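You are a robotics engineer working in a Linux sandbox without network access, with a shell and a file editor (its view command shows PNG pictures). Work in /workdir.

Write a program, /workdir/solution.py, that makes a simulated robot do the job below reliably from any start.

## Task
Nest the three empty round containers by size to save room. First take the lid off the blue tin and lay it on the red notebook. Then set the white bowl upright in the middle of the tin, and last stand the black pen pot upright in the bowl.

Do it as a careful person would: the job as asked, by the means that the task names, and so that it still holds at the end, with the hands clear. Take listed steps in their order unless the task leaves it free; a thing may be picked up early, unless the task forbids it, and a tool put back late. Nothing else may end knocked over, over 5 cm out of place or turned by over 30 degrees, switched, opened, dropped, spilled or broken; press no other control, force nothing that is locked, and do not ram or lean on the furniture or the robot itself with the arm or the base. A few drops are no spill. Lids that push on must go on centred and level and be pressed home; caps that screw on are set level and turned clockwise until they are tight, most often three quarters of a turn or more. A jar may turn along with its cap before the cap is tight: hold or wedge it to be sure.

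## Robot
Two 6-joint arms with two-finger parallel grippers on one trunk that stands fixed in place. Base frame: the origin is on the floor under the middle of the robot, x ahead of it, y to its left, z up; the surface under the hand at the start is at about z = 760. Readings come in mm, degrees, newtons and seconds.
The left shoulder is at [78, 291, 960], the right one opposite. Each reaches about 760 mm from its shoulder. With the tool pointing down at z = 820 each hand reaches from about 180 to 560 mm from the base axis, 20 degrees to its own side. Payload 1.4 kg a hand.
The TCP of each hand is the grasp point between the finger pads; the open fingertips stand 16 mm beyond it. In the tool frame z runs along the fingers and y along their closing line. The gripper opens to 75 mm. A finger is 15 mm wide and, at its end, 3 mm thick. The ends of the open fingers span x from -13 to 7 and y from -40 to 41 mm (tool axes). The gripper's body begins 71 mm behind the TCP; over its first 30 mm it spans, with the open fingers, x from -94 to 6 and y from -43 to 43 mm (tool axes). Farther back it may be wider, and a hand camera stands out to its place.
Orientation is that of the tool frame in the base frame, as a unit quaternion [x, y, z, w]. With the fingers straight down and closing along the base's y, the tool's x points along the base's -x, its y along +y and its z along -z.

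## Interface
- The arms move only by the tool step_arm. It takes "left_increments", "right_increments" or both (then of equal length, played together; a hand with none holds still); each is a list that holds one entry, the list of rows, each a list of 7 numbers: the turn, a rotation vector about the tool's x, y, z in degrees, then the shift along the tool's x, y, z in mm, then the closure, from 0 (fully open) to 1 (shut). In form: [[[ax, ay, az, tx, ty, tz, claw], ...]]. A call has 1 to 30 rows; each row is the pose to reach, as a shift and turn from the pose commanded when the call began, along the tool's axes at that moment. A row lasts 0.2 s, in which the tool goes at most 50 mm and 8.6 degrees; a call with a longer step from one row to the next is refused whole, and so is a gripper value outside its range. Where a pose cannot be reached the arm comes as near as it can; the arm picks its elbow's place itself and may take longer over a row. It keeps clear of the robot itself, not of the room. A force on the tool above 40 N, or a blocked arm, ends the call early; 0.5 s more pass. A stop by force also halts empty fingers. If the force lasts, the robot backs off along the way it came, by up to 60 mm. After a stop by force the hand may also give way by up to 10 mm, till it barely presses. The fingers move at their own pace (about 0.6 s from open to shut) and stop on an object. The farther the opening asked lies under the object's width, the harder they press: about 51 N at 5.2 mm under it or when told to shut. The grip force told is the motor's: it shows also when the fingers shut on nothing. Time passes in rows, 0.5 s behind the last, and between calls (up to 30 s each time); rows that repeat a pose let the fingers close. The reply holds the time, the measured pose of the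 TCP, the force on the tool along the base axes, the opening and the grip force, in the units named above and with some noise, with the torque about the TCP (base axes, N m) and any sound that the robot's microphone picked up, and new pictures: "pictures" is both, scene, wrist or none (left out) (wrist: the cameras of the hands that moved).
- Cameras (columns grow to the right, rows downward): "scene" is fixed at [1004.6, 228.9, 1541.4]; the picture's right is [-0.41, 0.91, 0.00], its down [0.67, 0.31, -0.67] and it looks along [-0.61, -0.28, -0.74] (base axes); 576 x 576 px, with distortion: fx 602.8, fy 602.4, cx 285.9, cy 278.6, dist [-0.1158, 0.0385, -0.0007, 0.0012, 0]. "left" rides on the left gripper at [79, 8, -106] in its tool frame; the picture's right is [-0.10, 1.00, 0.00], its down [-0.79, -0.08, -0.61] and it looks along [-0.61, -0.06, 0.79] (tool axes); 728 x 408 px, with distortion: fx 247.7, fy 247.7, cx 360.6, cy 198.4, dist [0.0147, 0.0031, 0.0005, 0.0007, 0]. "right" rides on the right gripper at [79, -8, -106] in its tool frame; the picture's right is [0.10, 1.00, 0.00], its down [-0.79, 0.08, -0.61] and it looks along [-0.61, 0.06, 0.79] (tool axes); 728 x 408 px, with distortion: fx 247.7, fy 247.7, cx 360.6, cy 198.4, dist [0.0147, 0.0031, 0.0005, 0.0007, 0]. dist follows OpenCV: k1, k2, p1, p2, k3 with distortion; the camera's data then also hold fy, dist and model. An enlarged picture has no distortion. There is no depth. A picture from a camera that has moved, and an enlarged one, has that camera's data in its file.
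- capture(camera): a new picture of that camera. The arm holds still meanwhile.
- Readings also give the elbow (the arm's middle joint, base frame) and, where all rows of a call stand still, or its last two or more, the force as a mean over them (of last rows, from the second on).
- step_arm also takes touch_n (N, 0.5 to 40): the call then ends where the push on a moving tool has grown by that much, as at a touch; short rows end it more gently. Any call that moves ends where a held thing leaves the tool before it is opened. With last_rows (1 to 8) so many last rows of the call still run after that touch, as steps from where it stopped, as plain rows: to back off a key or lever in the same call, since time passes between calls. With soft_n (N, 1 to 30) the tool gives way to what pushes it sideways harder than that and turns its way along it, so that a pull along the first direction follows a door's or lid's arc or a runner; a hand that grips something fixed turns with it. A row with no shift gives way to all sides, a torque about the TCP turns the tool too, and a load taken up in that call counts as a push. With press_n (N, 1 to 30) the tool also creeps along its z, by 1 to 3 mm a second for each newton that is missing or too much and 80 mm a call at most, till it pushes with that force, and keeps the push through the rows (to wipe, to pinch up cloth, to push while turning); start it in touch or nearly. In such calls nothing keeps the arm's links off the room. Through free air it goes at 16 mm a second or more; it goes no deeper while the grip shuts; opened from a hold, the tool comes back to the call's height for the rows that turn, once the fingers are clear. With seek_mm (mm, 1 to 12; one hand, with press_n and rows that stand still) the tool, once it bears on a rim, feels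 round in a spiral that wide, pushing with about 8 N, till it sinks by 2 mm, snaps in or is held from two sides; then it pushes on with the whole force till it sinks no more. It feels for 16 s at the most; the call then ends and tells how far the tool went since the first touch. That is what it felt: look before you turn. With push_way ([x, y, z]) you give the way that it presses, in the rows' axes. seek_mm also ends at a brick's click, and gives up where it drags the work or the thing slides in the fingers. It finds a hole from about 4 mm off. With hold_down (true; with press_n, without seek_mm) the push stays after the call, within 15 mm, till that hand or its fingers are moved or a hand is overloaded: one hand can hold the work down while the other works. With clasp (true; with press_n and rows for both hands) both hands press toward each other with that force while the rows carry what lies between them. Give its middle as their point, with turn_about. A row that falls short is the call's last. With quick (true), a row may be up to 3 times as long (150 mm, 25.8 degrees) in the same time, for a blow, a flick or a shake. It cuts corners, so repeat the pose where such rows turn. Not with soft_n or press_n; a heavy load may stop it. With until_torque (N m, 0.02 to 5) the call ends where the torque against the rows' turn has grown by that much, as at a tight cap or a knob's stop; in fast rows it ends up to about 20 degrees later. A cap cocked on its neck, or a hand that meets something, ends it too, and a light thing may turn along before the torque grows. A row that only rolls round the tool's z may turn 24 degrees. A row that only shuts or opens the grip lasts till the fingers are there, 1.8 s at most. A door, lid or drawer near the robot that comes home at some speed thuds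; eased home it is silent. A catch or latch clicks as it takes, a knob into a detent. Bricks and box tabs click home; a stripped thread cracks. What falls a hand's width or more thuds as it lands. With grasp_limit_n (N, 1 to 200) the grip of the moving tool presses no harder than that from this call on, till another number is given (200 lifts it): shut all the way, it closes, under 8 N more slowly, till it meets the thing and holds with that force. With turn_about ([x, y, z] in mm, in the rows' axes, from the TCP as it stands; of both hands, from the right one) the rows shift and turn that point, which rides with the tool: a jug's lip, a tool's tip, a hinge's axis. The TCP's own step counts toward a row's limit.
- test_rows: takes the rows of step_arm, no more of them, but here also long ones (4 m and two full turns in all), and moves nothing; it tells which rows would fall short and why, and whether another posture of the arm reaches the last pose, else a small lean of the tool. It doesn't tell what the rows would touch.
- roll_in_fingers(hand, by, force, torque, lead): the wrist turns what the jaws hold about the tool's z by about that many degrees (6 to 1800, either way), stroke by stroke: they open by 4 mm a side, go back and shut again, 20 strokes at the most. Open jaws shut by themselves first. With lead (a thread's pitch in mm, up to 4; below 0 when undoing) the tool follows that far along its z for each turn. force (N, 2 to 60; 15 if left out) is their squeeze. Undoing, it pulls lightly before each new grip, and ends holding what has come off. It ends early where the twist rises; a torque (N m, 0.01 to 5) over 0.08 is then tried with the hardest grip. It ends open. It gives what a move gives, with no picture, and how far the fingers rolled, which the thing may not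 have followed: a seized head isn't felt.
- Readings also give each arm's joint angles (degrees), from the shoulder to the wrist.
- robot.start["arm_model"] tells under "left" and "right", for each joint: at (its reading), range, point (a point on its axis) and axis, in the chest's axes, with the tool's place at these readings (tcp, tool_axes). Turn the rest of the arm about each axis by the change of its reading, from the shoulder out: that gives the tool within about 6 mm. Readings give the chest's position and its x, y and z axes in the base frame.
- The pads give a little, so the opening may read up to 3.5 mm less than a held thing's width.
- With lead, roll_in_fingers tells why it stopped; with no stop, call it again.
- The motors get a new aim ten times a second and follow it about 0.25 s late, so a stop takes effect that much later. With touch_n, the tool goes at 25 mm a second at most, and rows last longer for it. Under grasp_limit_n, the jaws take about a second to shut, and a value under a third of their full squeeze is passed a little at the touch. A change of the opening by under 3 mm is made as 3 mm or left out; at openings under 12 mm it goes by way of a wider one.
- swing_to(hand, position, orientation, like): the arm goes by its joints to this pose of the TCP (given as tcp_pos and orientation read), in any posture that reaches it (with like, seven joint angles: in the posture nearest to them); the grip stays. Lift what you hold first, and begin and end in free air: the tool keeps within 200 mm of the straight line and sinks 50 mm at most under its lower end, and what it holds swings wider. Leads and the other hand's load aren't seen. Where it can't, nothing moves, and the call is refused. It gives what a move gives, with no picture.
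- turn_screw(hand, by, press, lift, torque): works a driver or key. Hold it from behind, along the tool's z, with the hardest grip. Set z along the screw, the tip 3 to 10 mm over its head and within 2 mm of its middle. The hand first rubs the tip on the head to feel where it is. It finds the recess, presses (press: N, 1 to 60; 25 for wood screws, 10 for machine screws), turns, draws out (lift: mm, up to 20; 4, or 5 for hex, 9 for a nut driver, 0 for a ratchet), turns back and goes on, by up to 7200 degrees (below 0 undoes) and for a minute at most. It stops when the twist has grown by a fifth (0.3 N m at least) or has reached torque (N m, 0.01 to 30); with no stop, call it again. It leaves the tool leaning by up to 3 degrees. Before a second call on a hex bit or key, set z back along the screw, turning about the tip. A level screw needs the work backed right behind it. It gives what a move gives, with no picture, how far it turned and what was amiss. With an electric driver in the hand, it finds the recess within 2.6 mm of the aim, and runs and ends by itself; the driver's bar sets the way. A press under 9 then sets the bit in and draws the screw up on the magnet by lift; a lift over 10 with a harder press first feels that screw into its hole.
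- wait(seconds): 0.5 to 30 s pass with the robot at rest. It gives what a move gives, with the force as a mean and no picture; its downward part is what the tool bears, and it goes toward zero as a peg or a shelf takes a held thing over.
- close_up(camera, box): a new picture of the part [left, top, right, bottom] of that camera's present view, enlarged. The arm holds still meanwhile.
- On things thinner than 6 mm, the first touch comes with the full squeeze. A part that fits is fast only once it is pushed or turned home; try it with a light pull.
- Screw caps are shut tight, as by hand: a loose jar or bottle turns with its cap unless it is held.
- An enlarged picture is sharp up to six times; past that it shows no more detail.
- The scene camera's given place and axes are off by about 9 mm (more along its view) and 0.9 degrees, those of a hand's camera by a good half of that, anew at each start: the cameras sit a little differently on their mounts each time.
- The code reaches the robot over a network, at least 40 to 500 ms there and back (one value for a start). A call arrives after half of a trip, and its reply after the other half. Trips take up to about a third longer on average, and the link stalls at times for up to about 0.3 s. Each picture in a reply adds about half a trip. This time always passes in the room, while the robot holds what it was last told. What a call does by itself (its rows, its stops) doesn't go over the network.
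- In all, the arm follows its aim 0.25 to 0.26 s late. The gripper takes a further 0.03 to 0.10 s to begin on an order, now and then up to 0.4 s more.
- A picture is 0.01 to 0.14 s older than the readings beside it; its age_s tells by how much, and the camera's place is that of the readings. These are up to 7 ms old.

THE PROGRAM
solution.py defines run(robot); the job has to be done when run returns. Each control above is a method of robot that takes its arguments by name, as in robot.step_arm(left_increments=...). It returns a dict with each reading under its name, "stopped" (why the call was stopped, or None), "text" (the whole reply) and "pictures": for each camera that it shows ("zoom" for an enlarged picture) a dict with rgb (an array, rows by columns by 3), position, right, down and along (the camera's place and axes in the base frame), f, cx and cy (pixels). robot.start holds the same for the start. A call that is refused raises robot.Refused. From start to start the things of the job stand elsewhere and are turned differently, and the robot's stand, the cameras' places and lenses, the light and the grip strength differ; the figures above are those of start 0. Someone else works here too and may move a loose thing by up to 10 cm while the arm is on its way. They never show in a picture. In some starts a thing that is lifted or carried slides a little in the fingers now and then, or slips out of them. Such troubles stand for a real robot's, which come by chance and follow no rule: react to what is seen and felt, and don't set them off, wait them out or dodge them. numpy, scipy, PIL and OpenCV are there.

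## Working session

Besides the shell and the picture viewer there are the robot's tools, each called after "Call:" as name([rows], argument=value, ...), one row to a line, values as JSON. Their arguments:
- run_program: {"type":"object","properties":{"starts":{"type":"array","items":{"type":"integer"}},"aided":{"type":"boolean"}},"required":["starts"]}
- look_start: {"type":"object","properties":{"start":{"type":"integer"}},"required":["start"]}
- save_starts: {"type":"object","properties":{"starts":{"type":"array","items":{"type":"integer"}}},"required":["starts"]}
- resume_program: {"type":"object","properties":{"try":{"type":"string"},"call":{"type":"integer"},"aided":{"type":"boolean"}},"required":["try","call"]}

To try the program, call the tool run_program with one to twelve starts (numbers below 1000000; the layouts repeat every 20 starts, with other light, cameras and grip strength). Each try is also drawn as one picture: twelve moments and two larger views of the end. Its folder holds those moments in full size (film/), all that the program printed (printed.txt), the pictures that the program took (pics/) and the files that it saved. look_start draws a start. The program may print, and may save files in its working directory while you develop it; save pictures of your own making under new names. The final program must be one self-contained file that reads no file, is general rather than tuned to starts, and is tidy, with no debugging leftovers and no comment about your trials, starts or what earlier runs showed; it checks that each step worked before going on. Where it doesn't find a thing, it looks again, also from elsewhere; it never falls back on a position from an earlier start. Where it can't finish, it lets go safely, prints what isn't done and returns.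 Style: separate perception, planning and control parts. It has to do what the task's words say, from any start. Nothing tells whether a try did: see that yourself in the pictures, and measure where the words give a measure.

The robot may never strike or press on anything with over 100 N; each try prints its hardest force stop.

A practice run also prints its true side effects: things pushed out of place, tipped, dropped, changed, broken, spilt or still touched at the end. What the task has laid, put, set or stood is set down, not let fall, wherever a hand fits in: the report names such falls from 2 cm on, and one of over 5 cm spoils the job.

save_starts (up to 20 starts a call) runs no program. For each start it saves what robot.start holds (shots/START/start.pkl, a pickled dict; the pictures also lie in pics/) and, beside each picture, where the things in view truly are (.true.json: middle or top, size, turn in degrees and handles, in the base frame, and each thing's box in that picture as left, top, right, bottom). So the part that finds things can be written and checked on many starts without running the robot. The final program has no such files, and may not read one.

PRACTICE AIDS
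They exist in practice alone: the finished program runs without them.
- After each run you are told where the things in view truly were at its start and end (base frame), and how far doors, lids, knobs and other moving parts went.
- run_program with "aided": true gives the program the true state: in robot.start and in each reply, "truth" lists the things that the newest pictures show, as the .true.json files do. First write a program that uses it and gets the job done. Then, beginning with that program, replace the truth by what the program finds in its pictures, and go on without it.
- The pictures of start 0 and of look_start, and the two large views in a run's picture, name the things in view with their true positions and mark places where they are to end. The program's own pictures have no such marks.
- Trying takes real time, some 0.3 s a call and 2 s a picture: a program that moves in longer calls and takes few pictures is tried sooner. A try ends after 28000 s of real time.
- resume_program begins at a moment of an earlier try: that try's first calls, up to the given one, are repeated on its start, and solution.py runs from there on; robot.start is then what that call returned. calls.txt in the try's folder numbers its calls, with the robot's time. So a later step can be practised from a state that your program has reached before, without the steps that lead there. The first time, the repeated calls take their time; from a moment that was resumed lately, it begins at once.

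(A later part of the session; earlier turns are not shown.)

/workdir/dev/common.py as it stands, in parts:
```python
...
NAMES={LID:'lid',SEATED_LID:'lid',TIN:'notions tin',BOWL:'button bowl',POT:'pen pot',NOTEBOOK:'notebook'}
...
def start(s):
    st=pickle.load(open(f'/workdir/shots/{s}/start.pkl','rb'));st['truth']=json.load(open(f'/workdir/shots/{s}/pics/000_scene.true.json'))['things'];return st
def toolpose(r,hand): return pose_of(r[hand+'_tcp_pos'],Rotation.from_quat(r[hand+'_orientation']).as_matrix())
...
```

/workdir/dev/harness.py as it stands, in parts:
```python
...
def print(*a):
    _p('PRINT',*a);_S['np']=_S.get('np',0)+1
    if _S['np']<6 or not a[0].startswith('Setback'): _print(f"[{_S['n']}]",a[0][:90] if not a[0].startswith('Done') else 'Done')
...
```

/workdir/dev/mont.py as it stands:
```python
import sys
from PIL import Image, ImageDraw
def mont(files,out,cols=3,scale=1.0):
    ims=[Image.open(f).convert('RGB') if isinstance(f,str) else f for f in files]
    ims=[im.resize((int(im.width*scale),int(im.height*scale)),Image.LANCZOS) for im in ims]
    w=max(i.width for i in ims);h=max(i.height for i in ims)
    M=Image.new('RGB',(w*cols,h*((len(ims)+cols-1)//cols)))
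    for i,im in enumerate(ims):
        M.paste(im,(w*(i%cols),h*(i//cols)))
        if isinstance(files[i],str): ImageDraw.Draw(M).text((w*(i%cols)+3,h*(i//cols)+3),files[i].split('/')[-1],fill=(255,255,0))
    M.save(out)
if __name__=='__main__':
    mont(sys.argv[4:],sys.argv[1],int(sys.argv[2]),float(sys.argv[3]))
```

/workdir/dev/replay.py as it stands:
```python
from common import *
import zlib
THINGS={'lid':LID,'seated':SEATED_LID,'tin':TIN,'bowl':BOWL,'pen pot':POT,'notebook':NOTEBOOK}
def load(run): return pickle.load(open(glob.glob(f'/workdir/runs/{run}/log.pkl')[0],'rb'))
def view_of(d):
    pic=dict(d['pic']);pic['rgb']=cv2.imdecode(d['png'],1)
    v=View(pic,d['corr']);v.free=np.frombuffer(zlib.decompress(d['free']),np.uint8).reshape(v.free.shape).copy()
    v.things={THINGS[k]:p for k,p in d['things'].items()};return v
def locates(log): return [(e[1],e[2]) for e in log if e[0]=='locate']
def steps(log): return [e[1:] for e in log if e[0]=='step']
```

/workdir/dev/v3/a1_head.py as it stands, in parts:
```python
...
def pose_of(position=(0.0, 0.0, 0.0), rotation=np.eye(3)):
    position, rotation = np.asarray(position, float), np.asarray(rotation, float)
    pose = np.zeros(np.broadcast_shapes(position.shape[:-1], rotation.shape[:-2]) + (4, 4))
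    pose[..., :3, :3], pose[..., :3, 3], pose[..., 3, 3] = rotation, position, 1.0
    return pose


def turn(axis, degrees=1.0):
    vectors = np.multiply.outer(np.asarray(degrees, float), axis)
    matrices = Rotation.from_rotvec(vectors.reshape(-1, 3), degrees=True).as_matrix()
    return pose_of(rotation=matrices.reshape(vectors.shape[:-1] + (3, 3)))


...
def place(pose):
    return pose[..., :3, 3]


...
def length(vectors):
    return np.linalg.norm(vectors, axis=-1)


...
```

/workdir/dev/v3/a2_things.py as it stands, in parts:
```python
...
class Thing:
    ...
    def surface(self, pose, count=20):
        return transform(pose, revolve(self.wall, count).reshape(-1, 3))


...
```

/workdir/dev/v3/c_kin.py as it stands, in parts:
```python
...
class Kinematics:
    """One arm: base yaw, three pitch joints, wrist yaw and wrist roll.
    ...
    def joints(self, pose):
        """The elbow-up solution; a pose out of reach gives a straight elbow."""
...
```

View /workdir/runs/012_start18/film.png

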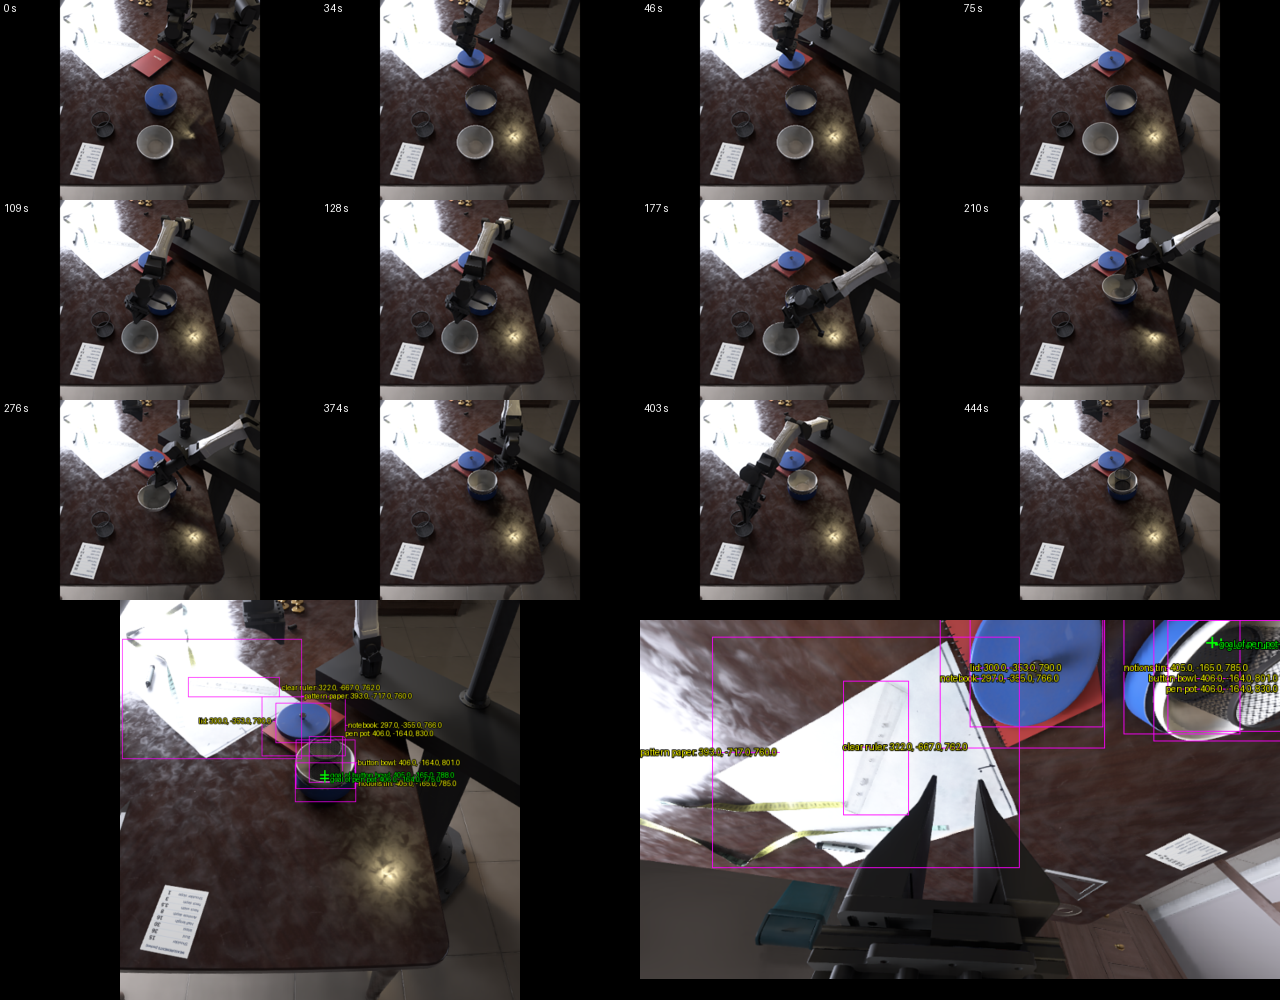

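```bash
cd /workdir; awk -F'[][ ]' '$2>=133 && $2<=300' runs/012_start18/trace.txt | grep -v "search notebook\|scene lid\|scene pen pot" | sed 's/trim.*//' | cut -c1-175 | awk 'NR<=48 || /PRINT|pick_up|set_down|put_aside|survey|set_fingers|STOP/'
```

```text
[133 171s]   locate left bowl OK [697.2 -22.8 764.5] lean 1.7 d [3.6 1.2 4.4] dt 1.7 seen 0.47 sup 1.00 sc 2.18 0.2s T [700. -10. 794.] foot 760.0 tilt 0
[133 171s]   learn left err [ -0.6  -0.5  -0.   -3.5  -1.1   1.7 -19.    1.8  -1. ]
[135 177s]   settle [627.5 -49.7 826.5] miss [-0.3 -0.3  1.4] [ 0.1 -0.3  0. ] slack 5 
[136 177s]   locate left bowl OK [697.  -17.3 761.3] lean 1.0 d [2.7 5.7 1.3] dt 1.0 seen 0.50 sup 0.91 sc 2.05 0.2s T [700. -10. 794.] foot 760.0 tilt 0
[136 177s]   learn left err [ -0.8  -0.2   0.1  -4.3  -1.3   2.2 -22.    0.5  -1.6]
[141 193s]   settle [628.4 -48.2 822.4] miss [ 0.6  1.2 -2.7] [0.  0.5 0.1] slack 4 
[142 194s]   set_fingers (0.0,) width 3.9
[143 196s]   settle [629.3 -47.2 841.5] miss [-0.4  1.  -5.4] [ 0.1  0.5 -0.1] slack 2 
[144 196s]   locate left bowl OK [693.4 -21.6 778.2] lean 3.0 d [ 1.3 -1.6 -1.3] dt 2.5 seen 0.63 sup 0.92 sc 1.99 0.2s T [694.  -4. 811.] foot 775.0 tilt 1
[145 196s]   locate scene bowl OK [690.  -16.5 778. ] lean 1.0 d [-7.3  7.8 -0.1] dt 4.0 seen 0.89 sup 1.00 sc 2.35 0.2s T [694.  -4. 811.] foot 775.0 tilt 1
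[145 196s]   learn left err [ -0.6   0.3  -0.5  -5.3  -2.3   2.9 -32.4   9.6  -4. ]
[145 196s] set_down tin
[147 202s]   locate left bowl OK [489.5 -94.6 827.6] lean 3.5 d [-1.5 -1.4 -0.2] dt 0.3 seen 0.64 sup 0.95 sc 1.82 0.2s T [499. -78. 847.] foot 807.0 tilt 4
[148 202s]   locate scene bowl OK [ 484.9 -116.4  822. ] lean 2.5 d [ -5.1 -18.4  -5.6] dt 3.0 seen 0.90 sup 0.95 sc 2.09 0.2s T [ 485. -108.  856.] foot 817.0 tilt 3
[148 202s]   learn left err [ -0.8   0.8  -0.5  -7.7  -4.4   2.4 -32.6   6.5  -5.5]
[148 202s]   locate scene tin FAIL [ 453.2 -142.1  762.3] lean 2.5 d [-21.  -18.3   2.2] dt 2.5 seen 0.48 sup 0.28 sc 0.34 0.3s T [ 423. -150.  785.] foot 760.0 tilt 0
[148 202s]   locate left tin FAIL [464.7 -89.  751.5] lean 14.0 d [-10.6   3.9  -9.2] dt 11.7 seen 0.18 sup 0.15 sc 0.55 0.3s T [ 423. -150.  785.] foot 760.0 tilt 0
[148 202s] PRINT Setback: the tin is not where it was.
[149 202s]   locate left bowl OK [ 473.  -111.9  822.4] lean 3.4 d [-8.2 -0.2 -5.7] dt 5.5 seen 0.33 sup 0.70 sc 1.43 0.2s T [ 488. -112.  862.] foot 822.0 tilt 3
[149 202s]   locate left bowl FAIL [473.2 -94.8 824.4] lean 13.2 d [-8.  -0.2 -4.5] dt 2.6 seen 0.24 sup 0.16 sc 0.21 0.2s T [ 488. -112.  862.] foot 822.0 tilt 3
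[149 202s]   locate left bowl OK [ 469.4 -132.8  830.7] lean 6.0 d [-18.8 -10.5   0.9] dt 5.7 seen 0.52 sup 0.70 sc 1.52 0.1s T [ 488. -112.  862.] foot 822.0 tilt 3
[149 202s]   locate left bowl FAIL [464.5 -76.5 831.9] lean 27.2 d [-8.5  0.9 -2.5] dt 6.0 seen 0.20 sup 0.45 sc 0.42 0.1s T [ 488. -112.  862.] foot 822.0 tilt 3
[149 202s]   locate left bowl OK [ 471.  -129.9  829.8] lean 6.6 d [-17.8  -4.4  -2.2] dt 16.6 seen 0.48 sup 0.71 sc 1.48 0.1s T [ 488. -112.  862.] foot 822.0 tilt 3
[150 202s]   locate scene bowl OK [ 486.6 -126.8  831. ] lean 3.3 d [17.   1.7  0.5] dt 3.7 seen 0.89 sup 0.93 sc 2.07 0.3s T [ 488. -112.  863.] foot 823.0 tilt 3
[150 202s]   learn left err [ -0.7   1.   -1.   -5.4  -2.2   3.6 -21.3  -3.   -4.3]
[152 202s]   locate scene tin FAIL [ 454.1 -143.7  771.2] lean 5.4 d [-19.5 -16.2  11. ] dt 5.4 seen 0.51 sup 0.37 sc 0.59 0.3s T [ 423. -150.  785.] foot 760.0 tilt 0
[155 202s]   locate scene tin FAIL [ 312.4 -352.8  760.2] lean 0.5 d [ 0.6 -1.2  0.2] dt 0.5 seen 0.93 sup 0.46 sc 1.05 0.3s T [ 423. -150.  785.] foot 760.0 tilt 0
[156 202s]   locate scene tin FAIL [ 310.3 -355.2  757.7] lean 0.5 d [14.6 24.4 -2.3] dt 0.5 seen 0.94 sup 0.50 sc 1.07 0.3s T [ 423. -150.  785.] foot 760.0 tilt 0
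[157 202s]   locate scene tin FAIL [ 185.9 -437.7  761.7] lean 0.4 d [  6.  -21.4   1.7] dt 0.4 seen 0.85 sup 0.14 sc 0.24 0.3s T [ 423. -150.  785.] foot 760.0 tilt 0
[157 202s]   search tin False
[157 202s]   survey ['tin']tin [ 472.1 -123.1  760. ] 0.0; lid [ 295.6 -371.5  773. ] 0.0; bowl [ 484.4 -130.1  826.9] 4.1; pen pot [ 766.2 -200.4  760. ] 0.0; notebook [ 296.
[157 202s] set_down tin
[157 202s] PRINT Setback: the bowl can't be carried to its place.
[158 202s]   locate left bowl OK [ 483.2 -135.   828.1] lean 4.1 d [-1.3 -4.9  1.1] dt 0.1 seen 0.63 sup 0.68 sc 1.46 0.2s T [ 488. -113.  863.] foot 823.0 tilt 3
[158 202s]   locate left bowl OK [ 478.9 -119.   820.9] lean 4.6 d [-0.8  1.  -3.4] dt 4.4 seen 0.46 sup 0.68 sc 1.40 0.1s T [ 488. -113.  863.] foot 823.0 tilt 3
[158 202s]   locate left bowl OK [ 483.2 -135.   828.1] lean 4.1 d [-0.4 -3.6 -1.9] dt 11.4 seen 0.63 sup 0.65 sc 1.45 0.1s T [ 488. -113.  863.] foot 823.0 tilt 3
[158 202s]   locate left bowl FAIL [ 479.3 -106.5  833. ] lean 20.6 d [-1.9 -7.4  7. ] dt 3.1 seen 0.49 sup 0.35 sc 0.50 0.2s T [ 488. -113.  863.] foot 823.0 tilt 3
[158 202s]   locate left bowl FAIL [ 490.6 -157.8  835.5] lean 24.5 d [ 0.4 -3.5 -3.4] dt 4.7 seen 0.66 sup 0.38 sc 0.39 0.2s T [ 488. -113.  863.] foot 823.0 tilt 3
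[159 202s]   locate scene bowl OK [ 486.8 -127.3  831.5] lean 3.3 d [4.2 6.8 3.5] dt 0.9 seen 0.88 sup 0.92 sc 2.08 0.2s T [ 488. -113.  863.] foot 823.0 tilt 3
[159 202s]   learn left err [ -0.6   0.8  -1.   -4.7  -1.9   3.5 -20.2  -2.1  -3.8]
[161 202s]   locate scene tin FAIL [ 453.5 -144.2  772.1] lean 5.9 d [-19.7 -16.2  11.9] dt 5.9 seen 0.52 sup 0.35 sc 0.60 0.3s T [ 423. -150.  785.] foot 760.0 tilt 0
[164 202s]   locate scene tin FAIL [ 311.2 -354.2  758.7] lean 0.7 d [-0.5 -2.7 -1.3] dt 0.7 seen 0.93 sup 0.45 sc 1.04 0.3s T [ 423. -150.  785.] foot 760.0 tilt 0
[165 202s]   locate scene tin OK [ 309.3 -356.6  756.4] lean 0.3 d [13.6 23.3 -3.6] dt 0.3 seen 0.95 sup 0.56 sc 1.08 0.3s T [ 423. -150.  785.] foot 760.0 tilt 0
[166 202s]   locate scene tin FAIL [ 185.8 -438.1  761.7] lean 0.6 d [  5.9 -21.6   1.7] dt 0.6 seen 0.85 sup 0.14 sc 0.23 0.3s T [ 423. -150.  785.] foot 760.0 tilt 0
[166 202s]   search tin True
[166 202s]   survey []tin [ 312.4 -353.6  760. ] 0.0; lid [ 295.6 -371.5  773. ] 0.0; bowl [ 484.4 -130.5  827.6] 3.6; pen pot [ 766.2 -200.4  760. ] 0.0; notebook [ 296. -372
[166 202s] set_down tin
[166 202s] PRINT Setback: the bowl can't be carried to its place.
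[182 202s]   survey ['lid', 'tin']tin [ 312.4 -353.6  760. ] 0.0; lid [ 295.6 -371.5  773. ] 0.0; bowl [ 485.3 -129.6  829. ] 3.5; pen pot [ 766.2 -200.4  760. ] 0.0; notebook
[182 202s] put_aside
[182 202s] set_down
[193 243s] PRINT Setback: the left arm stopped: it fell short.
[208 243s]   survey ['lid', 'tin']tin [ 312.4 -353.6  760. ] 0.0; lid [ 295.6 -371.5  773. ] 0.0; bowl [ 502.6 -120.4  799.9] 2.9; pen pot [ 766.2 -200.4  760. ] 0.0; notebook
[208 243s] put_aside
[208 243s] set_down
[224 285s] PRINT Setback: the left arm stopped: it fell short.
[239 285s]   survey ['lid']tin [ 399.2 -182.   760. ] 0.0; lid [ 295.6 -371.5  773. ] 0.0; bowl [ 528.7 -125.6  782.6] 3.0; pen pot [ 766.2 -200.4  760. ] 0.0; notebook [ 296.
[239 285s] put_aside
[239 285s] set_down
[258 324s]   set_fingers (22.0,) width 21.6
[266 335s]   survey []tin [ 401.5 -180.6  760. ] 0.0; lid [ 295.6 -371.5  773. ] 0.0; bowl [ 564.5 -125.6  760. ] 0.0; pen pot [ 766.2 -200.4  760. ] 0.0; notebook [ 296. -372
[266 335s] pick_up bowl
[274 353s]   set_fingers (0.0,) width 4.5
[277 355s] set_down tin
[291 372s]   set_fingers (22.0,) width 22.4
[298 380s]   survey []tin [ 400.3 -181.4  760. ] 0.0; lid [ 295.6 -371.6  773. ] 0.0; bowl [ 401.2 -180.   767. ] 0.0; pen pot [ 766.2 -200.4  760. ] 0.0; notebook [ 296. -372
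[298 380s] pick_up pen pot
```

```bash
cd /workdir/dev; cat show.py | head -30; python3 show.py /tmp/a.png 2 012_start18:75 012_start18:80 012_start18:130 012_start18:133
```

```text
# show.py out cols run:call[:thing] ...
from replay import *
ims=[];logs={}
for a in sys.argv[3:]:
    run,n,*th=a.split(':')
    if run not in logs: logs[run]=locates(load(run))
    ds=[d for m,d in logs[run] if m==int(n)]
    v=view_of(ds[0]);im=None
    for d in ds:
        if not th or th[0]==d['name']: im=draw(v,THINGS[d['name']],d['res'][0],(0,255,0) if d['res'][4] else (255,255,0),im)
    s=min(408/im.shape[0],728/im.shape[1]);im=cv2.resize(im,None,fx=s,fy=s,interpolation=cv2.INTER_AREA)
    cv2.putText(im,a,(4,14),0,0.5,(255,255,255),1);ims.append(im)
c=int(sys.argv[2]);W=max(i.shape[1] for i in ims)
ims=[np.pad(i,((0,408-i.shape[0]),(0,W-i.shape[1]),(0,0))) for i in ims];ims+=[ims[0]*0]*(-len(ims)%c)
cv2.imwrite(sys.argv[1],np.vstack([np.hstack(ims[i:i+c]) for i in range(0,len(ims),c)])[...,::-1])
```

View /tmp/a.png

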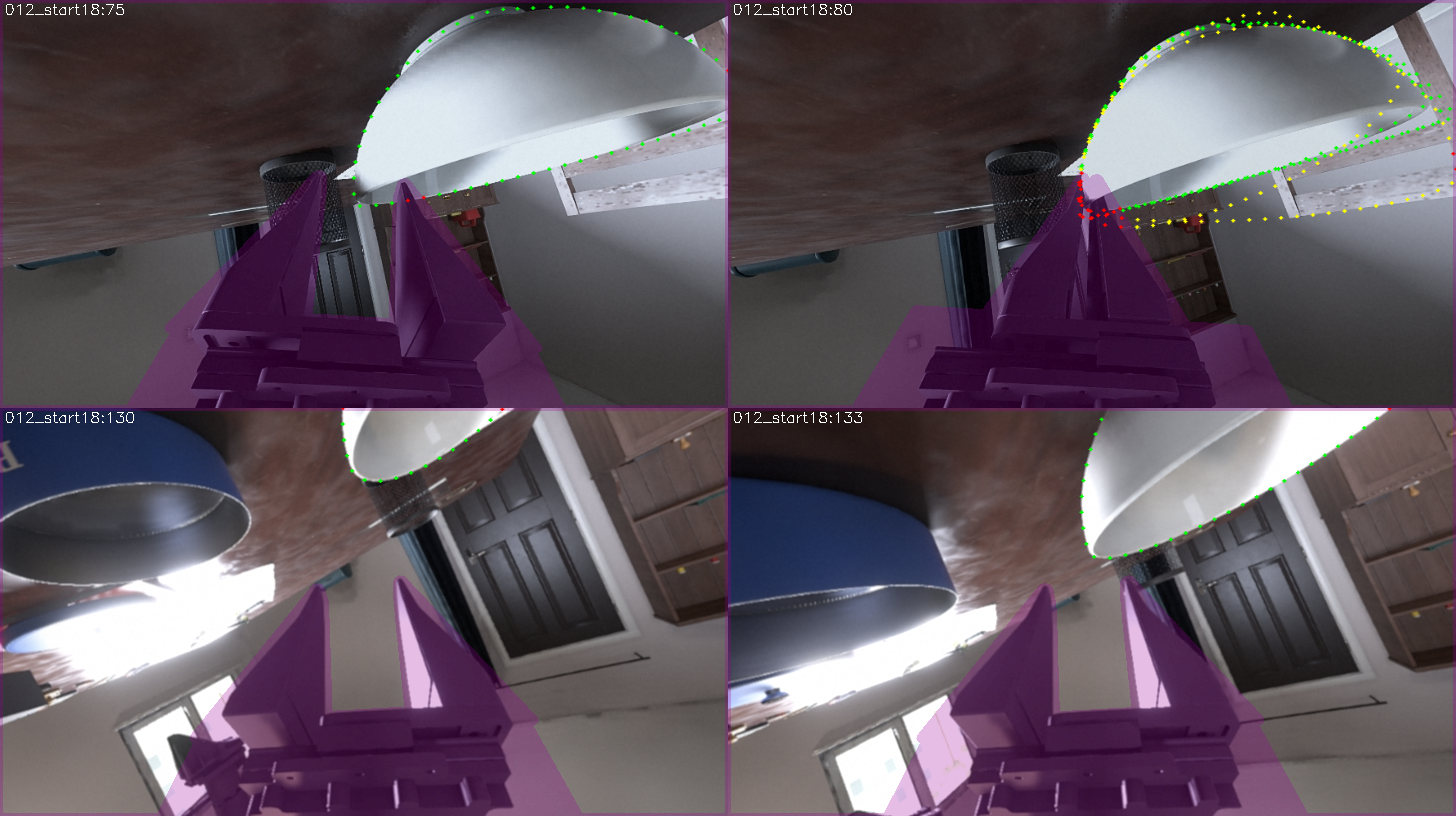

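```bash
cd /workdir/dev; python3 show.py /tmp/a.png 2 012_start18:144 012_start18:145 012_start18:147 012_start18:148; python3 - <<'EOF'
from replay import *
log=load('012_start18');st=start(18);k=Kinematics('left',st);aim=toolpose(st,'left')
for n,kw,rep in steps(log):
    if 'left_increments' not in kw: continue
    R=np.array(kw['left_increments'][0]);rows=[aim@pose_of(r[3:6])@turn(r[:3]) for r in R];aim=rows[-1]
    if n in(143,146):
        for a in rows[::2]: print('   ',place(a),k.joints(a))
        print(n,'aim',place(aim),'reading',place(toolpose(rep,'left')),rep['left_joint angles'],k.joints(toolpose(rep,'left')),rep['left_force'])
EOF
```

```text
    [662.5 -36.2 840.4] [-26.7  74.5  31.7  23.2 -19.1  36.8]
    [663.6 -36.8 859.8] [-26.7  73.4  30.   25.2 -19.1  36.8]
    [663.2 -36.5 870.6] [-26.7  73.2  27.9  27.5 -19.1  36.8]
    [663.1 -36.5 872.3] [-26.7  73.2  27.6  27.8 -19.1  36.8]
143 aim [663.1 -36.5 872.3] reading [643.9 -30.  828.6] [26.8, 75.1, 0.0, 29.4, 30.9, 70.5, -35.6] [-26.8  75.4  28.8  31.3 -19.4  35.6] [7.8, -4.4, -3.4]
    [662.6 -35.4 868.6] [-26.7  73.6  27.1  28.4 -18.8  36.8]
    [652.  -41.4 870.7] [-27.6  69.4  34.9  24.9 -18.7  36.6]
    [625.  -52.9 869.9] [-29.6  61.5  50.8  16.7 -18.4  35.9]
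    [595.  -65.  891.2] [-31.9  54.1  60.1  14.4 -18.   35.5]
    [560.3 -79.1 914.6] [-34.8  47.   67.9  13.2 -17.3  34.8]
    [519.6 -96.4 915.4] [-38.6  41.4  77.7   8.4 -16.2  33.9]
    [ 483.7 -111.7  914.3] [-42.3  37.6  84.7   4.6 -14.9  32.9]
    [ 457.1 -123.1  913.5] [-45.1  35.2  89.1   2.2 -13.9  32.1]
    [ 443.  -129.1  912.7] [-46.7  34.1  91.2   1.  -13.3  31.6]
    [ 441.2 -129.9  912.5] [-46.9  34.   91.4   0.8 -13.2  31.6]
146 aim [ 441.2 -129.9  912.5] reading [445.2 -96.9 872.9] [45.6, 35.6, 0.0, 94.2, 2.8, 81.2, -31.5] [-45.6  35.6  94.1   3.   -8.8  31.5] [-1.0, 5.8, -6.1]
```

View /tmp/a.png

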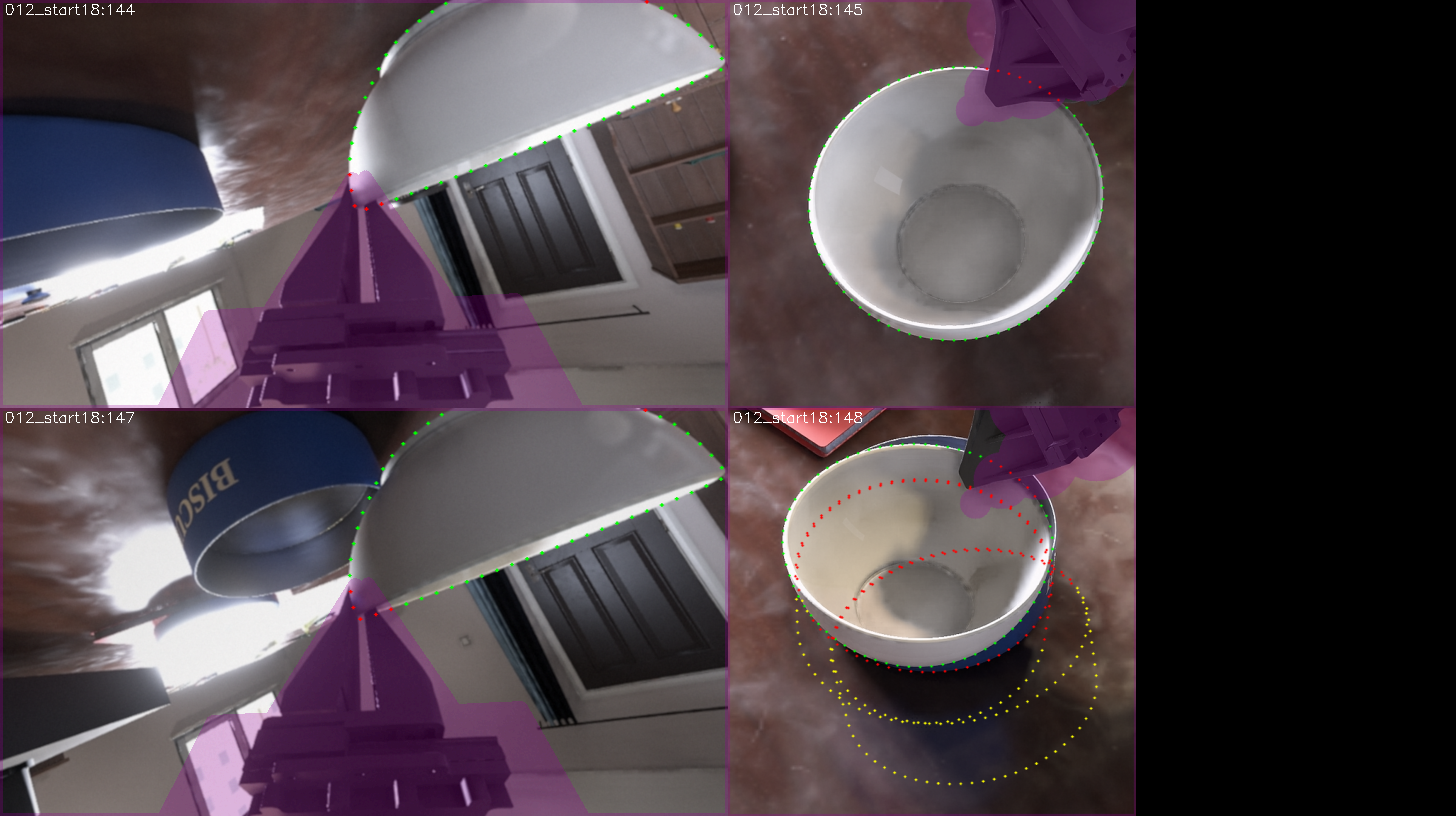

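```bash
cd /workdir/dev; cat common.py | head -40; cat t11.py
```

```text
import pickle,json,time,sys,glob
sys.path.insert(0,'/workdir/dev')
from mont import *
exec(''.join(open(f).read() for f in sorted(glob.glob('/workdir/src/[a-%s]*.py'%globals().get('UPTO','f')))))
np.set_printoptions(precision=1, suppress=True, linewidth=200)
NAMES={LID:'lid',SEATED_LID:'lid',TIN:'notions tin',BOWL:'button bowl',POT:'pen pot',NOTEBOOK:'notebook'}
def truth(r): return {o['name']:o for o in r['truth'] if 'foot_top_z' in o}
def tpose(r,k):
    o=truth(r)[NAMES[k]];return pose_of(o['centre'][:2]+[o['foot_top_z'][0]])
def start(s):
    st=pickle.load(open(f'/workdir/shots/{s}/start.pkl','rb'));st['truth']=json.load(open(f'/workdir/shots/{s}/pics/000_scene.true.json'))['things'];return st
def toolpose(r,hand): return pose_of(r[hand+'_tcp_pos'],Rotation.from_quat(r[hand+'_orientation']).as_matrix())
def draw(view,thing,pose,col=(0,255,0),im=None):
    if im is None:
        im=view.rgb.astype(np.uint8).copy();im[view.free==0]=im[view.free==0]//4*3+np.uint8([40,0,40])
    e=edges_of(thing,pose,view)
    for p,s in zip(view.project(e.middles),view.sees(e.middles,thing)):
        if np.abs(p).max()<5000: cv2.circle(im,(int(round(p[0]*8)),int(round(p[1]*8))),10,col if s else (255,0,0),-1,cv2.LINE_AA,3)
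    return im
from replay import *
run=sys.argv[1];hand=sys.argv[2];s=int(run.split('start')[1])%20
log=load(run);st=start(s)
k=Kinematics(hand,st);aim=toolpose(st,hand);prev=k.joints(aim)
np.set_printoptions(precision=2)
for n,kw,rep in steps(log):
    if hand+'_increments' not in kw: continue
    r=np.array(kw[hand+'_increments'][0][-1]);aim=aim@pose_of(r[3:6])@turn(r[:3])
    q=k.joints(toolpose(rep,hand));a=k.joints(aim)
    print(n,'q',q.round(0),'aim-q',a-q,'moved',(q-prev).round(1),'w',rep[hand+'_gripper_width'],'F',np.array(rep[hand+'_force']));prev=q
```

```bash
cd /workdir; for r in runs/01[12]_*; do echo -n "$(basename $r): "; grep -A3 "  grasps" $r/trace.txt | grep "grasps\|locate [lr]" | sed -E "s/.*grasps \[\('(.)[a-z]*', [0-9.]+, ([0-9]+)\).*/\1\2/; s/.*locate [a-z]+ (.)[a-z ]+ (OK|FAIL).* d (\[[^]]*\]) dt ([0-9.]+) seen ([0-9.]+) sup ([0-9.]+).*/\1 s\5 p\6 t\4 |/" | tr '\n' ' '; echo; done; for r in runs/01[12]_*; do echo -n "$(basename $r) "; grep "learn left" $r/trace.txt | tail -1 | sed 's/.*err//' | tr '\n' ' ';  grep "learn right" $r/trace.txt | tail -1 | sed 's/.*err//'; done
```

```text
011_start12: r15 s s0.75 p1.00 t1.5 | l19 b s0.93 p1.00 t1.5 | r55 p s0.54 p0.80 t0.6 | 
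011_start7: r15 s s0.74 p1.00 t1.2 | l53 b s0.45 p0.83 t1.0 | r50 p s0.53 p0.79 t0.9 | 
012_start10: r8 s s0.87 p1.00 t2.6 | l19 b s0.66 p1.00 t2.6 | r40 p s0.82 p0.80 t1.9 | 
012_start13: r15 s s0.72 p1.00 t1.7 | l40 b s0.73 p1.00 t2.0 | r35 p s0.84 p0.81 t1.6 | 
012_start14: r15 s s0.85 p1.00 t0.9 | l19 b s0.88 p1.00 t2.1 | r30 p s0.82 p0.78 t0.9 | 
012_start15: r15 s s0.70 p1.00 t1.1 | l19 b s0.73 p1.00 t2.8 | r40 p s0.68 p0.87 t0.8 | 
012_start16: r8 s s0.89 p1.00 t2.5 | l40 b s0.61 p1.00 t1.5 | r40 b s0.65 p1.00 t0.6 | r20 p s1.00 p0.88 t1.7 | 
012_start17: r15 s s0.92 p1.00 t5.3 | l46 b s0.50 p0.89 t3.1 | r30 p s0.92 p0.85 t1.2 | r40 p s1.00 p0.75 t6.5 | r35 p s0.82 p0.84 t0.9 | r30 p s0.86 p0.86 t1.2 | 
012_start18: r15 s s0.93 p1.00 t3.4 | l40 b s0.39 p1.00 t4.6 | r46 b s0.73 p0.92 t0.9 | l53 b s0.27 p0.93 t5.1 | r19 b s0.90 p1.00 t0.7 | r64 p s0.40 p0.89 t0.4 | 
012_start19: l15 s s0.79 p1.00 t2.8 | l16 b s0.90 p1.00 t1.8 | l35 p s0.75 p0.70 t1.7 | 
012_start2: r22 s s0.68 p1.00 t0.9 | l53 b s0.51 p0.95 t2.1 | r60 p s0.44 p0.82 t1.1 | 
012_start5: r8 s s0.74 p1.00 t2.9 | l19 b s0.94 p1.00 t1.6 | r40 p s0.78 p0.79 t2.0 | 
011_start12  [-0.2  0.  -0.   0.9  1.6  0.6 -6.9 -5.9  0.7]  [ 0.6  0.2 -0.  -0.7  0.1  1.9 -8.8 -6.1  1.2]
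011_start7  [-0.7 -0.2  0.7  0.  -0.4  0.4  1.1 -5.3  1.1]  [ -0.6   0.2   0.3  -1.2  -0.8   0.1 -10.3  -3.8   0.7]
012_start10  [-0.1 -0.2  0.8 -2.7 -0.2 -2.7 -8.4 -7.8 -2. ]  [  0.4  -0.    0.4  -1.2  -2.6  -0.8 -12.2  -8.4   1.6]
012_start13  [ 0.3  0.2  0.2  3.1 -0.4 -0.6  3.2 -0.8  0.2]  [ -0.1  -0.6   0.6  -1.6   0.4   1.2 -16.3   3.   -1. ]
012_start14  [ 0.2  0.5  0.6  2.4 -0.3 -0.5  5.1 -7.3 -0.1]  [ 0.   0.1  0.7 -0.3 -0.4  0.5 -8.2 -4.   1.8]
012_start15  [-1.2  0.3 -0.   1.2  2.1  1.2  6.1 -1.4 -0.6]  [ -0.6   0.4   0.2  -0.9  -1.4  -0.8 -12.4   3.    1. ]
012_start16  [ -0.4  -0.1   0.5  -0.1   1.    1.3 -17.4   3.   -1. ]  [ -1.2  -0.1   0.4   1.7  -0.3  -0.2 -16.8  18.7  -3.2]
012_start17  [-0.9 -0.   0.4  0.4  0.7  2.7 -6.2 -3.1  0.9]  [-0.1  0.3  1.   4.8 -2.6 -0.6  5.4  1.8  0.1]
012_start18  [  0.3   0.7  -1.   -5.1   2.1   3.8 -11.2   5.3  -3.7]  [  0.9  -0.1   1.2   2.5  -0.7  -1.3   5.6 -16.   -1. ]
012_start19  [-0.5  0.5 -0.1  1.2  2.  -0.1  2.9 -2.   1.2] 012_start2  [-0.9  0.2 -0.1 -4.3  1.3 -0.4 -8.4 -4.  -3.9]  [-0.4  0.3 -0.3  0.4 -1.3  1.6 -4.4 -3.6  1.4]
012_start5  [-0.2  0.6 -0.1  2.7  0.2  0.9 20.   7.9 -0.2]  [ 0.  -0.6  0.3 -2.  -0.6  1.5 -5.3  8.1 -2.9]
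```

```bash
cd /workdir/dev; cat > t17.py <<'EOF'
# error of the expected height of a held thing at the first scene look after each carry
from replay import *
import os,re
for run in sorted(sum([glob.glob('/workdir/runs/'+a+'*') for a in sys.argv[1:]],[])):
    run=os.path.basename(run);L=locates(load(run));out=[]
    for line in open(f'/workdir/runs/{run}/trace.txt'):
        m=re.match(r'\[(\d+) \d+s\] set_down (\w+)',line)
        if not m: continue
        name={'notebook':'lid','tin':'bowl','bowl':'pen pot'}[m[2]]
        for n,d in L:
            if int(m[1])+2<n<int(m[1])+8 and d['name']==name and d['tag'][1]=='scene':
                t=d['truth'][NAMES[THINGS[name]]];e=d['expected'];th=THINGS[name]
                out.append(f"{name[0]} dz {t['foot_top_z'][0]-th.surface(e)[:,2].min():3.0f} dxy {length((place(d['res'][0])-place(e))[:2]):3.0f}");break
    print(run,' | '.join(out))
EOF
python3 t17.py 011 012; cat t3.py
```

```text
011_start12 l dz  -1 dxy   6 | b dz  -1 dxy   1 | p dz   0 dxy   2
011_start7 l dz   1 dxy   4 | b dz  -6 dxy   1 | p dz   2 dxy   0
012_start10 l dz  -0 dxy   0 | b dz  -5 dxy   8 | p dz   1 dxy   5
012_start13 l dz   0 dxy   1 | b dz  -4 dxy   4 | p dz   1 dxy   4
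012_start14 l dz   1 dxy   2 | b dz  -6 dxy   5 | p dz  -1 dxy   4
012_start15 l dz  -0 dxy   3 | b dz  -3 dxy   4 | p dz  -0 dxy   1
012_start16 l dz  -0 dxy   5 | b dz  -3 dxy   4 | p dz  -6 dxy  20
012_start17 l dz  -2 dxy   3 | b dz  -5 dxy   3 | p dz -61 dxy  18 | p dz -96 dxy  21 | p dz  -3 dxy   3
012_start18 l dz  -2 dxy   7 | b dz  -9 dxy  22 | b dz  -3 dxy   2 | p dz  -1 dxy   4
012_start19 l dz  -4 dxy   6 | b dz   0 dxy   3 | p dz   1 dxy   3
012_start2 l dz   1 dxy   5 | b dz  -5 dxy   4 | p dz  -0 dxy   3
012_start5 l dz   1 dxy   4 | b dz  -5 dxy   7 | p dz   4 dxy   4
from common import *
for s in range(20):
    st=start(s);P=Planner(st);poses={k:tpose(st,k) for k in (LID,TIN,BOWL,POT)};poses[NOTEBOOK]=moved(tpose(st,NOTEBOOK),13*Z);out=f'{s:2d}';t0=time.time()
    for k in SEATS:
        goal=goal_of(k,poses);G=P.grasps(k,poses,goal)
        if not G: out+=f' {k.name} NONE';poses[k]=goal;continue
        g=G[0];tool=poses[k]@g.tool;a=P.arms[g.hand]
        w0=P.route(g.hand,a.rest(),standing_off(tool,*P.LOOK),poses)
        w=P.carry(g.hand,k,inverse(g.tool),moved(tool,28*Z),goal,poses);poses[k]=goal
        if w is None or w0 is None: out+=f' {k.name} NOWAY {w0 is None}';continue
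        z=place(w@inverse(g.tool))[:,2]-760;end=moved(w[-1],(place(goal)[2]-760-z[-1])*Z)
        w2=P.route(g.hand,moved(end,45*Z),a.rest(),poses)
        rim=transform(goal, revolve([max(k.wall)], 16)[:, 0])
        out+=f' | {g.hand[0]} c{g.cost:4.1f} t{180-lean(g.tool):2.0f} sl{a.slack(tool):2.0f}/{a.slack(end):2.0f} z{z.max():3.0f}/{z[-1]:3.0f} hid{P._hidden(g.hand,end,rim):.1f}{" NOBACK" if w2 is None else ""}'
    print(out,f'{time.time()-t0:.1f}s')
```

```bash
cd /workdir; awk -F'[][ ]' '$2>=88 && $2<=172' runs/012_start17/trace.txt | grep -v "search notebook\|scene lid\|scene tin\|scene bowl" | sed 's/trim.*//' | cut -c1-185 | head -75
```

```text
[88 128s]   survey []tin [426.3 -76.  760. ] 0.0; lid [ 354.2 -299.6  773. ] 0.0; bowl [425.9 -79.3 767. ] 0.0; pen pot [ 611.8 -214.   760. ] 0.0; notebook [ 352. -300.  773.] 0.0;
[88 128s] pick_up pen pot
[88 128s]   grasps [('right', 1.3, 30), ('right', 1.3, 30), ('right', 1.5, 35)]
[90 135s]   locate right pen pot OK [ 622.1 -213.2  757.2] lean 1.2 d [ 9.1 -0.7 -2.8] dt 1.2 seen 0.92 sup 0.85 sc 0.81 0.5s T [ 626. -208.  809.] foot 760.0 tilt 0
[90 135s]   learn right err [-0.5 -0.2  1.2  5.3 -1.6 -0.5  7.5  6.2  0.7]
[91 138s]   settle [ 606.2 -253.1  896.2] miss [-0.3  0.4  1.7] [ 0.  -0.2  0. ] slack 31 
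[92 138s]   locate right pen pot FAIL [ 604.8 -202.9  761.7] lean 1.8 d [-6.6  8.1  1.6] dt 1.8 seen 0.82 sup 0.25 sc 0.14 0.2s T [ 673. -141.  809.] foot 760.0 tilt 0
[93 139s]   set_fingers (40.0,) width 38.9
[94 140s] PRINT Setback: the pen pot is not where it was.
[94 140s] look_around
[99 145s]   locate scene pen pot FAIL [ 599.7 -188.3  763.1] lean 4.0 d [-11.   19.    2.9] dt 4.0 seen 1.00 sup 0.17 sc 0.10 0.3s T [ 673. -141.  809.] foot 760.0 tilt 0
[102 145s]   locate scene pen pot OK [ 659.3 -147.3  760. ] lean 0.2 d [-0.9  1.  -0. ] dt 0.2 seen 1.00 sup 0.71 sc 0.77 0.4s T [ 673. -141.  809.] foot 760.0 tilt 0
[103 145s]   locate scene pen pot FAIL [ 314.4 -285.3  758.1] lean 4.8 d [10.1 -2.7 -2.2] dt 4.8 seen 0.53 sup 0.11 sc 0.13 0.4s T [ 673. -141.  809.] foot 760.0 tilt 0
[104 145s]   locate scene pen pot FAIL [ 614.5 -173.1  779.7] lean 0.5 d [ 9.9  6.2 19.7] dt 0.5 seen 1.00 sup 0.27 sc 0.21 0.4s T [ 673. -141.  809.] foot 760.0 tilt 0
[105 145s]   locate scene pen pot FAIL [ 603.1 -183.7  777.4] lean 88.6 d [ -9.9  -8.8 -21.3] dt 2.8 seen 1.00 sup 0.45 sc 0.33 0.4s T [ 673. -141.  809.] foot 760.0 tilt 0
[106 145s]   locate scene pen pot FAIL [ 334.4 -291.5  800.8] lean 92.6 d [-1.1 -4.5 -4.4] dt 2.9 seen 0.76 sup 0.08 sc 0.12 0.4s T [ 673. -141.  809.] foot 760.0 tilt 0
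[107 145s]   locate scene pen pot FAIL [ 249.3 -314.   786.8] lean 85.9 d [ 2.4  5.5 -7.5] dt 6.7 seen 0.63 sup 0.06 sc 0.11 0.4s T [ 673. -141.  809.] foot 760.0 tilt 0
[108 145s]   locate scene pen pot FAIL [ 685.4 -131.9  787.6] lean 96.1 d [ -7.4  -6.8 -23.4] dt 6.7 seen 1.00 sup 0.39 sc 0.29 0.4s T [ 673. -141.  809.] foot 760.0 tilt 0
[109 145s]   locate scene pen pot FAIL [ 613.7 -173.5  778.4] lean 0.6 d [ 0.9 40.1 18.4] dt 0.6 seen 1.00 sup 0.26 sc 0.20 0.4s T [ 673. -141.  809.] foot 760.0 tilt 0
[110 145s]   locate scene pen pot OK [ 659.2 -147.2  759.8] lean 0.2 d [3.2 2.3 4.9] dt 1.4 seen 1.00 sup 0.72 sc 0.79 0.5s T [ 673. -141.  809.] foot 760.0 tilt 0
[111 145s]   locate scene pen pot OK [ 659.3 -147.3  760. ] lean 0.3 d [3.3 2.3 5. ] dt 1.3 seen 1.00 sup 0.71 sc 0.77 0.4s T [ 673. -141.  809.] foot 760.0 tilt 0
[111 145s]   search pen pot True
[111 145s]   survey []tin [426.4 -76.  760. ] 0.0; lid [ 354.2 -299.6  773. ] 0.0; bowl [425.9 -79.3 767. ] 0.0; pen pot [ 659.1 -146.9  760. ] 0.0; notebook [ 352. -300.  773.] 0.0;
[111 145s] pick_up pen pot
[111 145s]   grasps [('right', 2.4, 40), ('right', 2.5, 40), ('right', 2.6, 45)]
[113 174s]   locate right pen pot OK [ 688.  -125.9  782.7] lean 6.5 d [20.  15.4 22.1] dt 6.5 seen 1.00 sup 0.75 sc 0.74 0.2s T [ 673. -141.  809.] foot 760.0 tilt 0
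[113 174s]   learn right err [-0.   0.3  0.5  4.5 -1.9 -0.3  2.4  0.3  1.1]
[115 180s]   settle [ 634.5 -116.   893. ] miss [-0.6 -0.8 -1.3] [0.3 0.1 0. ] slack 19 
[116 180s]   locate right pen pot OK [ 656.7 -141.7  762.5] lean 1.4 d [-1.8  3.   2.5] dt 1.4 seen 0.69 sup 0.78 sc 0.72 0.2s T [ 673. -141.  809.] foot 760.0 tilt 0
[116 180s]   learn right err [ 0.   0.5  0.6  4.4 -2.9 -0.8  3.   1.   0.8]
[117 183s]   settle [ 636.7 -113.2  853.8] miss [-0.6  0.7 -1.4] [-0.1 -0.   0. ] slack 24 
[118 183s]   locate right pen pot OK [ 657.2 -147.   760.2] lean 0.3 d [-1.4  0.   0.2] dt 0.3 seen 0.73 sup 0.73 sc 0.77 0.2s T [ 673. -141.  809.] foot 760.0 tilt 0
[118 183s]   learn right err [-0.   0.6  0.6  4.1 -3.  -0.9  3.4  0.9  0.7]
[118 183s]   settle [ 638.1 -113.2  853.5] miss [ 0.8  0.7 -1.7] [-0.1 -0.3 -0. ] slack 25 
[119 185s]   set_fingers (0.0,) width 4.1
[120 187s]   settle [ 638.  -112.6  873.8] miss [ 0.2  0.8 -4.6] [-0.1  0.1  0.1] slack 21 
[121 187s]   locate right pen pot OK [ 662.9 -145.2  781.4] lean 2.2 d [1.4 3.7 1.1] dt 2.3 seen 0.75 sup 0.71 sc 0.78 0.3s T [ 673. -138.  828.] foot 778.0 tilt 2
[122 187s]   locate scene pen pot OK [ 661.5 -144.6  780.2] lean 1.9 d [-1.3  0.1 -1.2] dt 0.3 seen 0.91 sup 0.66 sc 0.71 0.4s T [ 673. -138.  828.] foot 778.0 tilt 2
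[122 187s]   learn right err [ 0.   0.6  0.5  4.1 -2.8 -0.9  3.   0.7  0.6]
[122 187s] set_down bowl
[123 191s] STOPPED step_arm stopped in row 7 (right hand): the held thing left the tool; the commanded pose is now the measured one | t_elbow: [236.9, -239.0, 1164.0] right joints allow
[124 192s] PRINT Setback: the right arm stopped: stopped in row 7 (right hand): the held thing left the tool; the commanded pose is now the measured one.
[124 192s] PRINT Setback: the pen pot is no longer in the hand.
[124 192s] look_around
[129 197s]   locate scene pen pot FAIL [ 611.1 -111.3  834.8] lean 1.1 d [ 2.6 18.  12.7] dt 1.3 seen 1.00 sup 0.42 sc 0.38 0.4s T [ 633. -101.  809.] foot 760.0 tilt 0
[132 197s]   locate scene pen pot OK [ 620.  -107.   759.6] lean 0.2 d [-0.3  1.3 -0.4] dt 0.2 seen 1.00 sup 0.75 sc 0.79 0.4s T [ 633. -101.  809.] foot 760.0 tilt 0
[133 197s]   locate scene pen pot FAIL [ 311.2 -285.1  755.1] lean 4.3 d [ 6.8 -3.5 -5.2] dt 4.3 seen 0.53 sup 0.10 sc 0.13 0.3s T [ 633. -101.  809.] foot 760.0 tilt 0
[134 197s]   locate scene pen pot FAIL [ 581.8 -124.   795.5] lean 3.0 d [16.9 11.  35.4] dt 3.0 seen 1.00 sup 0.30 sc 0.24 0.4s T [ 633. -101.  809.] foot 760.0 tilt 0
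[135 197s]   locate scene pen pot FAIL [648.4 -93.2 790.1] lean 96.0 d [-12.2  -5.  -20.7] dt 6.4 seen 1.00 sup 0.37 sc 0.29 0.4s T [ 633. -101.  809.] foot 760.0 tilt 0
[136 197s]   locate scene pen pot FAIL [ 341.  -288.1  807.1] lean 92.5 d [ 9.4 -1.   2. ] dt 2.8 seen 0.78 sup 0.07 sc 0.13 0.4s T [ 633. -101.  809.] foot 760.0 tilt 0
[137 197s]   locate scene pen pot FAIL [ 246.6 -310.8  788.8] lean 87.4 d [ 1.2  5.4 -8. ] dt 4.1 seen 0.66 sup 0.08 sc 0.11 0.4s T [ 633. -101.  809.] foot 760.0 tilt 0
[138 197s]   locate scene pen pot FAIL [ 560.6 -129.9  777.8] lean 83.5 d [-11.6  -2.1 -12.5] dt 6.5 seen 1.00 sup 0.44 sc 0.37 0.4s T [ 633. -101.  809.] foot 760.0 tilt 0
[139 197s]   locate scene pen pot FAIL [ 613.8 -110.   839. ] lean 0.9 d [ 4.5 17.9 16.9] dt 1.2 seen 1.00 sup 0.38 sc 0.38 0.4s T [ 633. -101.  809.] foot 760.0 tilt 0
[140 197s]   locate scene pen pot FAIL [ 575.5 -126.1  788.2] lean 70.4 d [ -5.9  -3.1 -12.3] dt 3.0 seen 1.00 sup 0.42 sc 0.43 0.4s T [ 633. -101.  809.] foot 760.0 tilt 0
[141 197s]   locate scene pen pot OK [ 619.8 -107.   759.4] lean 0.2 d [3.9 2.  5.4] dt 1.5 seen 1.00 sup 0.74 sc 0.80 0.4s T [ 633. -101.  809.] foot 760.0 tilt 0
[141 197s]   search pen pot True
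[141 197s]   survey []tin [426.4 -75.9 760. ] 0.0; lid [ 354.2 -299.6  773. ] 0.0; bowl [425.9 -79.3 767. ] 0.0; pen pot [ 620.  -106.6  760. ] 0.0; notebook [ 352. -300.  773.] 0.0;
[141 197s] pick_up pen pot
[141 197s]   grasps [('right', 1.8, 35), ('right', 1.8, 35), ('right', 2.1, 40)]
[143 227s]   locate right pen pot OK [ 626.4 -110.2  760.4] lean 0.9 d [ 4.9 -3.5  0.4] dt 0.9 seen 0.82 sup 0.84 sc 0.73 0.2s T [ 633. -101.  809.] foot 760.0 tilt 0
[143 227s]   learn right err [ 0.1  0.5  0.5  4.9 -2.3 -0.9  3.4  2.3  1.1]
[144 230s]   settle [ 619.6 -146.   896.8] miss [-0.2  0.4  2.4] [-0.1 -0.2 -0.1] slack 22 
[145 230s]   locate right pen pot OK [ 621.8 -104.8  760.3] lean 0.6 d [1.8 0.8 0.3] dt 0.6 seen 0.80 sup 0.77 sc 0.65 0.2s T [ 633. -101.  809.] foot 760.0 tilt 0
[145 230s]   learn right err [ 0.2  0.5  0.5  5.1 -2.7 -1.1  2.2  2.8  1.1]
[146 233s]   settle [ 620.7 -145.2  857.1] miss [-1.4  0.9  2. ] [ 0.  -0.1 -0.1] slack 27 
[147 233s]   locate right pen pot OK [ 617.2 -107.3  760.3] lean 0.9 d [-1.9  0.5  0.3] dt 0.9 seen 0.85 sup 0.77 sc 0.80 0.3s T [ 633. -101.  809.] foot 760.0 tilt 0
[147 233s]   learn right err [ 0.1  0.6  0.6  4.4 -2.3 -0.9  1.8  1.2  0.7]
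[147 233s]   settle [ 622.5 -145.8  856.4] miss [0.4 0.4 1.3] [-0.4 -0.6  0.3] slack 26 
[148 235s]   set_fingers (0.0,) width 4.5
[149 237s]   settle [ 623.4 -145.5  876.8] miss [-0.   0.5 -4. ] [-0.1  0.1  0.3] slack 23 
[150 237s]   locate right pen pot OK [ 622.2 -104.8  782.5] lean 2.1 d [ 2.3 -2.1  1.2] dt 1.8 seen 0.83 sup 0.71 sc 0.77 0.3s T [ 635. -102.  829.] foot 778.0 tilt 2
[151 237s]   locate scene pen pot OK [ 621.1 -105.6  779.6] lean 1.9 d [-1.  -0.4 -2.8] dt 0.2 seen 0.90 sup 0.68 sc 0.73 0.4s T [ 635. -102.  829.] foot 778.0 tilt 2
[151 237s]   learn right err [ 0.1  0.6  0.6  4.4 -2.4 -0.9  2.2  1.5  0.7]
[151 237s] set_down bowl
[152 241s] STOPPED step_arm stopped in row 8 (right hand): the held thing left the tool; the commanded pose is now the measured one | t_elbow: [223.0, -246.0, 1176.0] right joints allow
```

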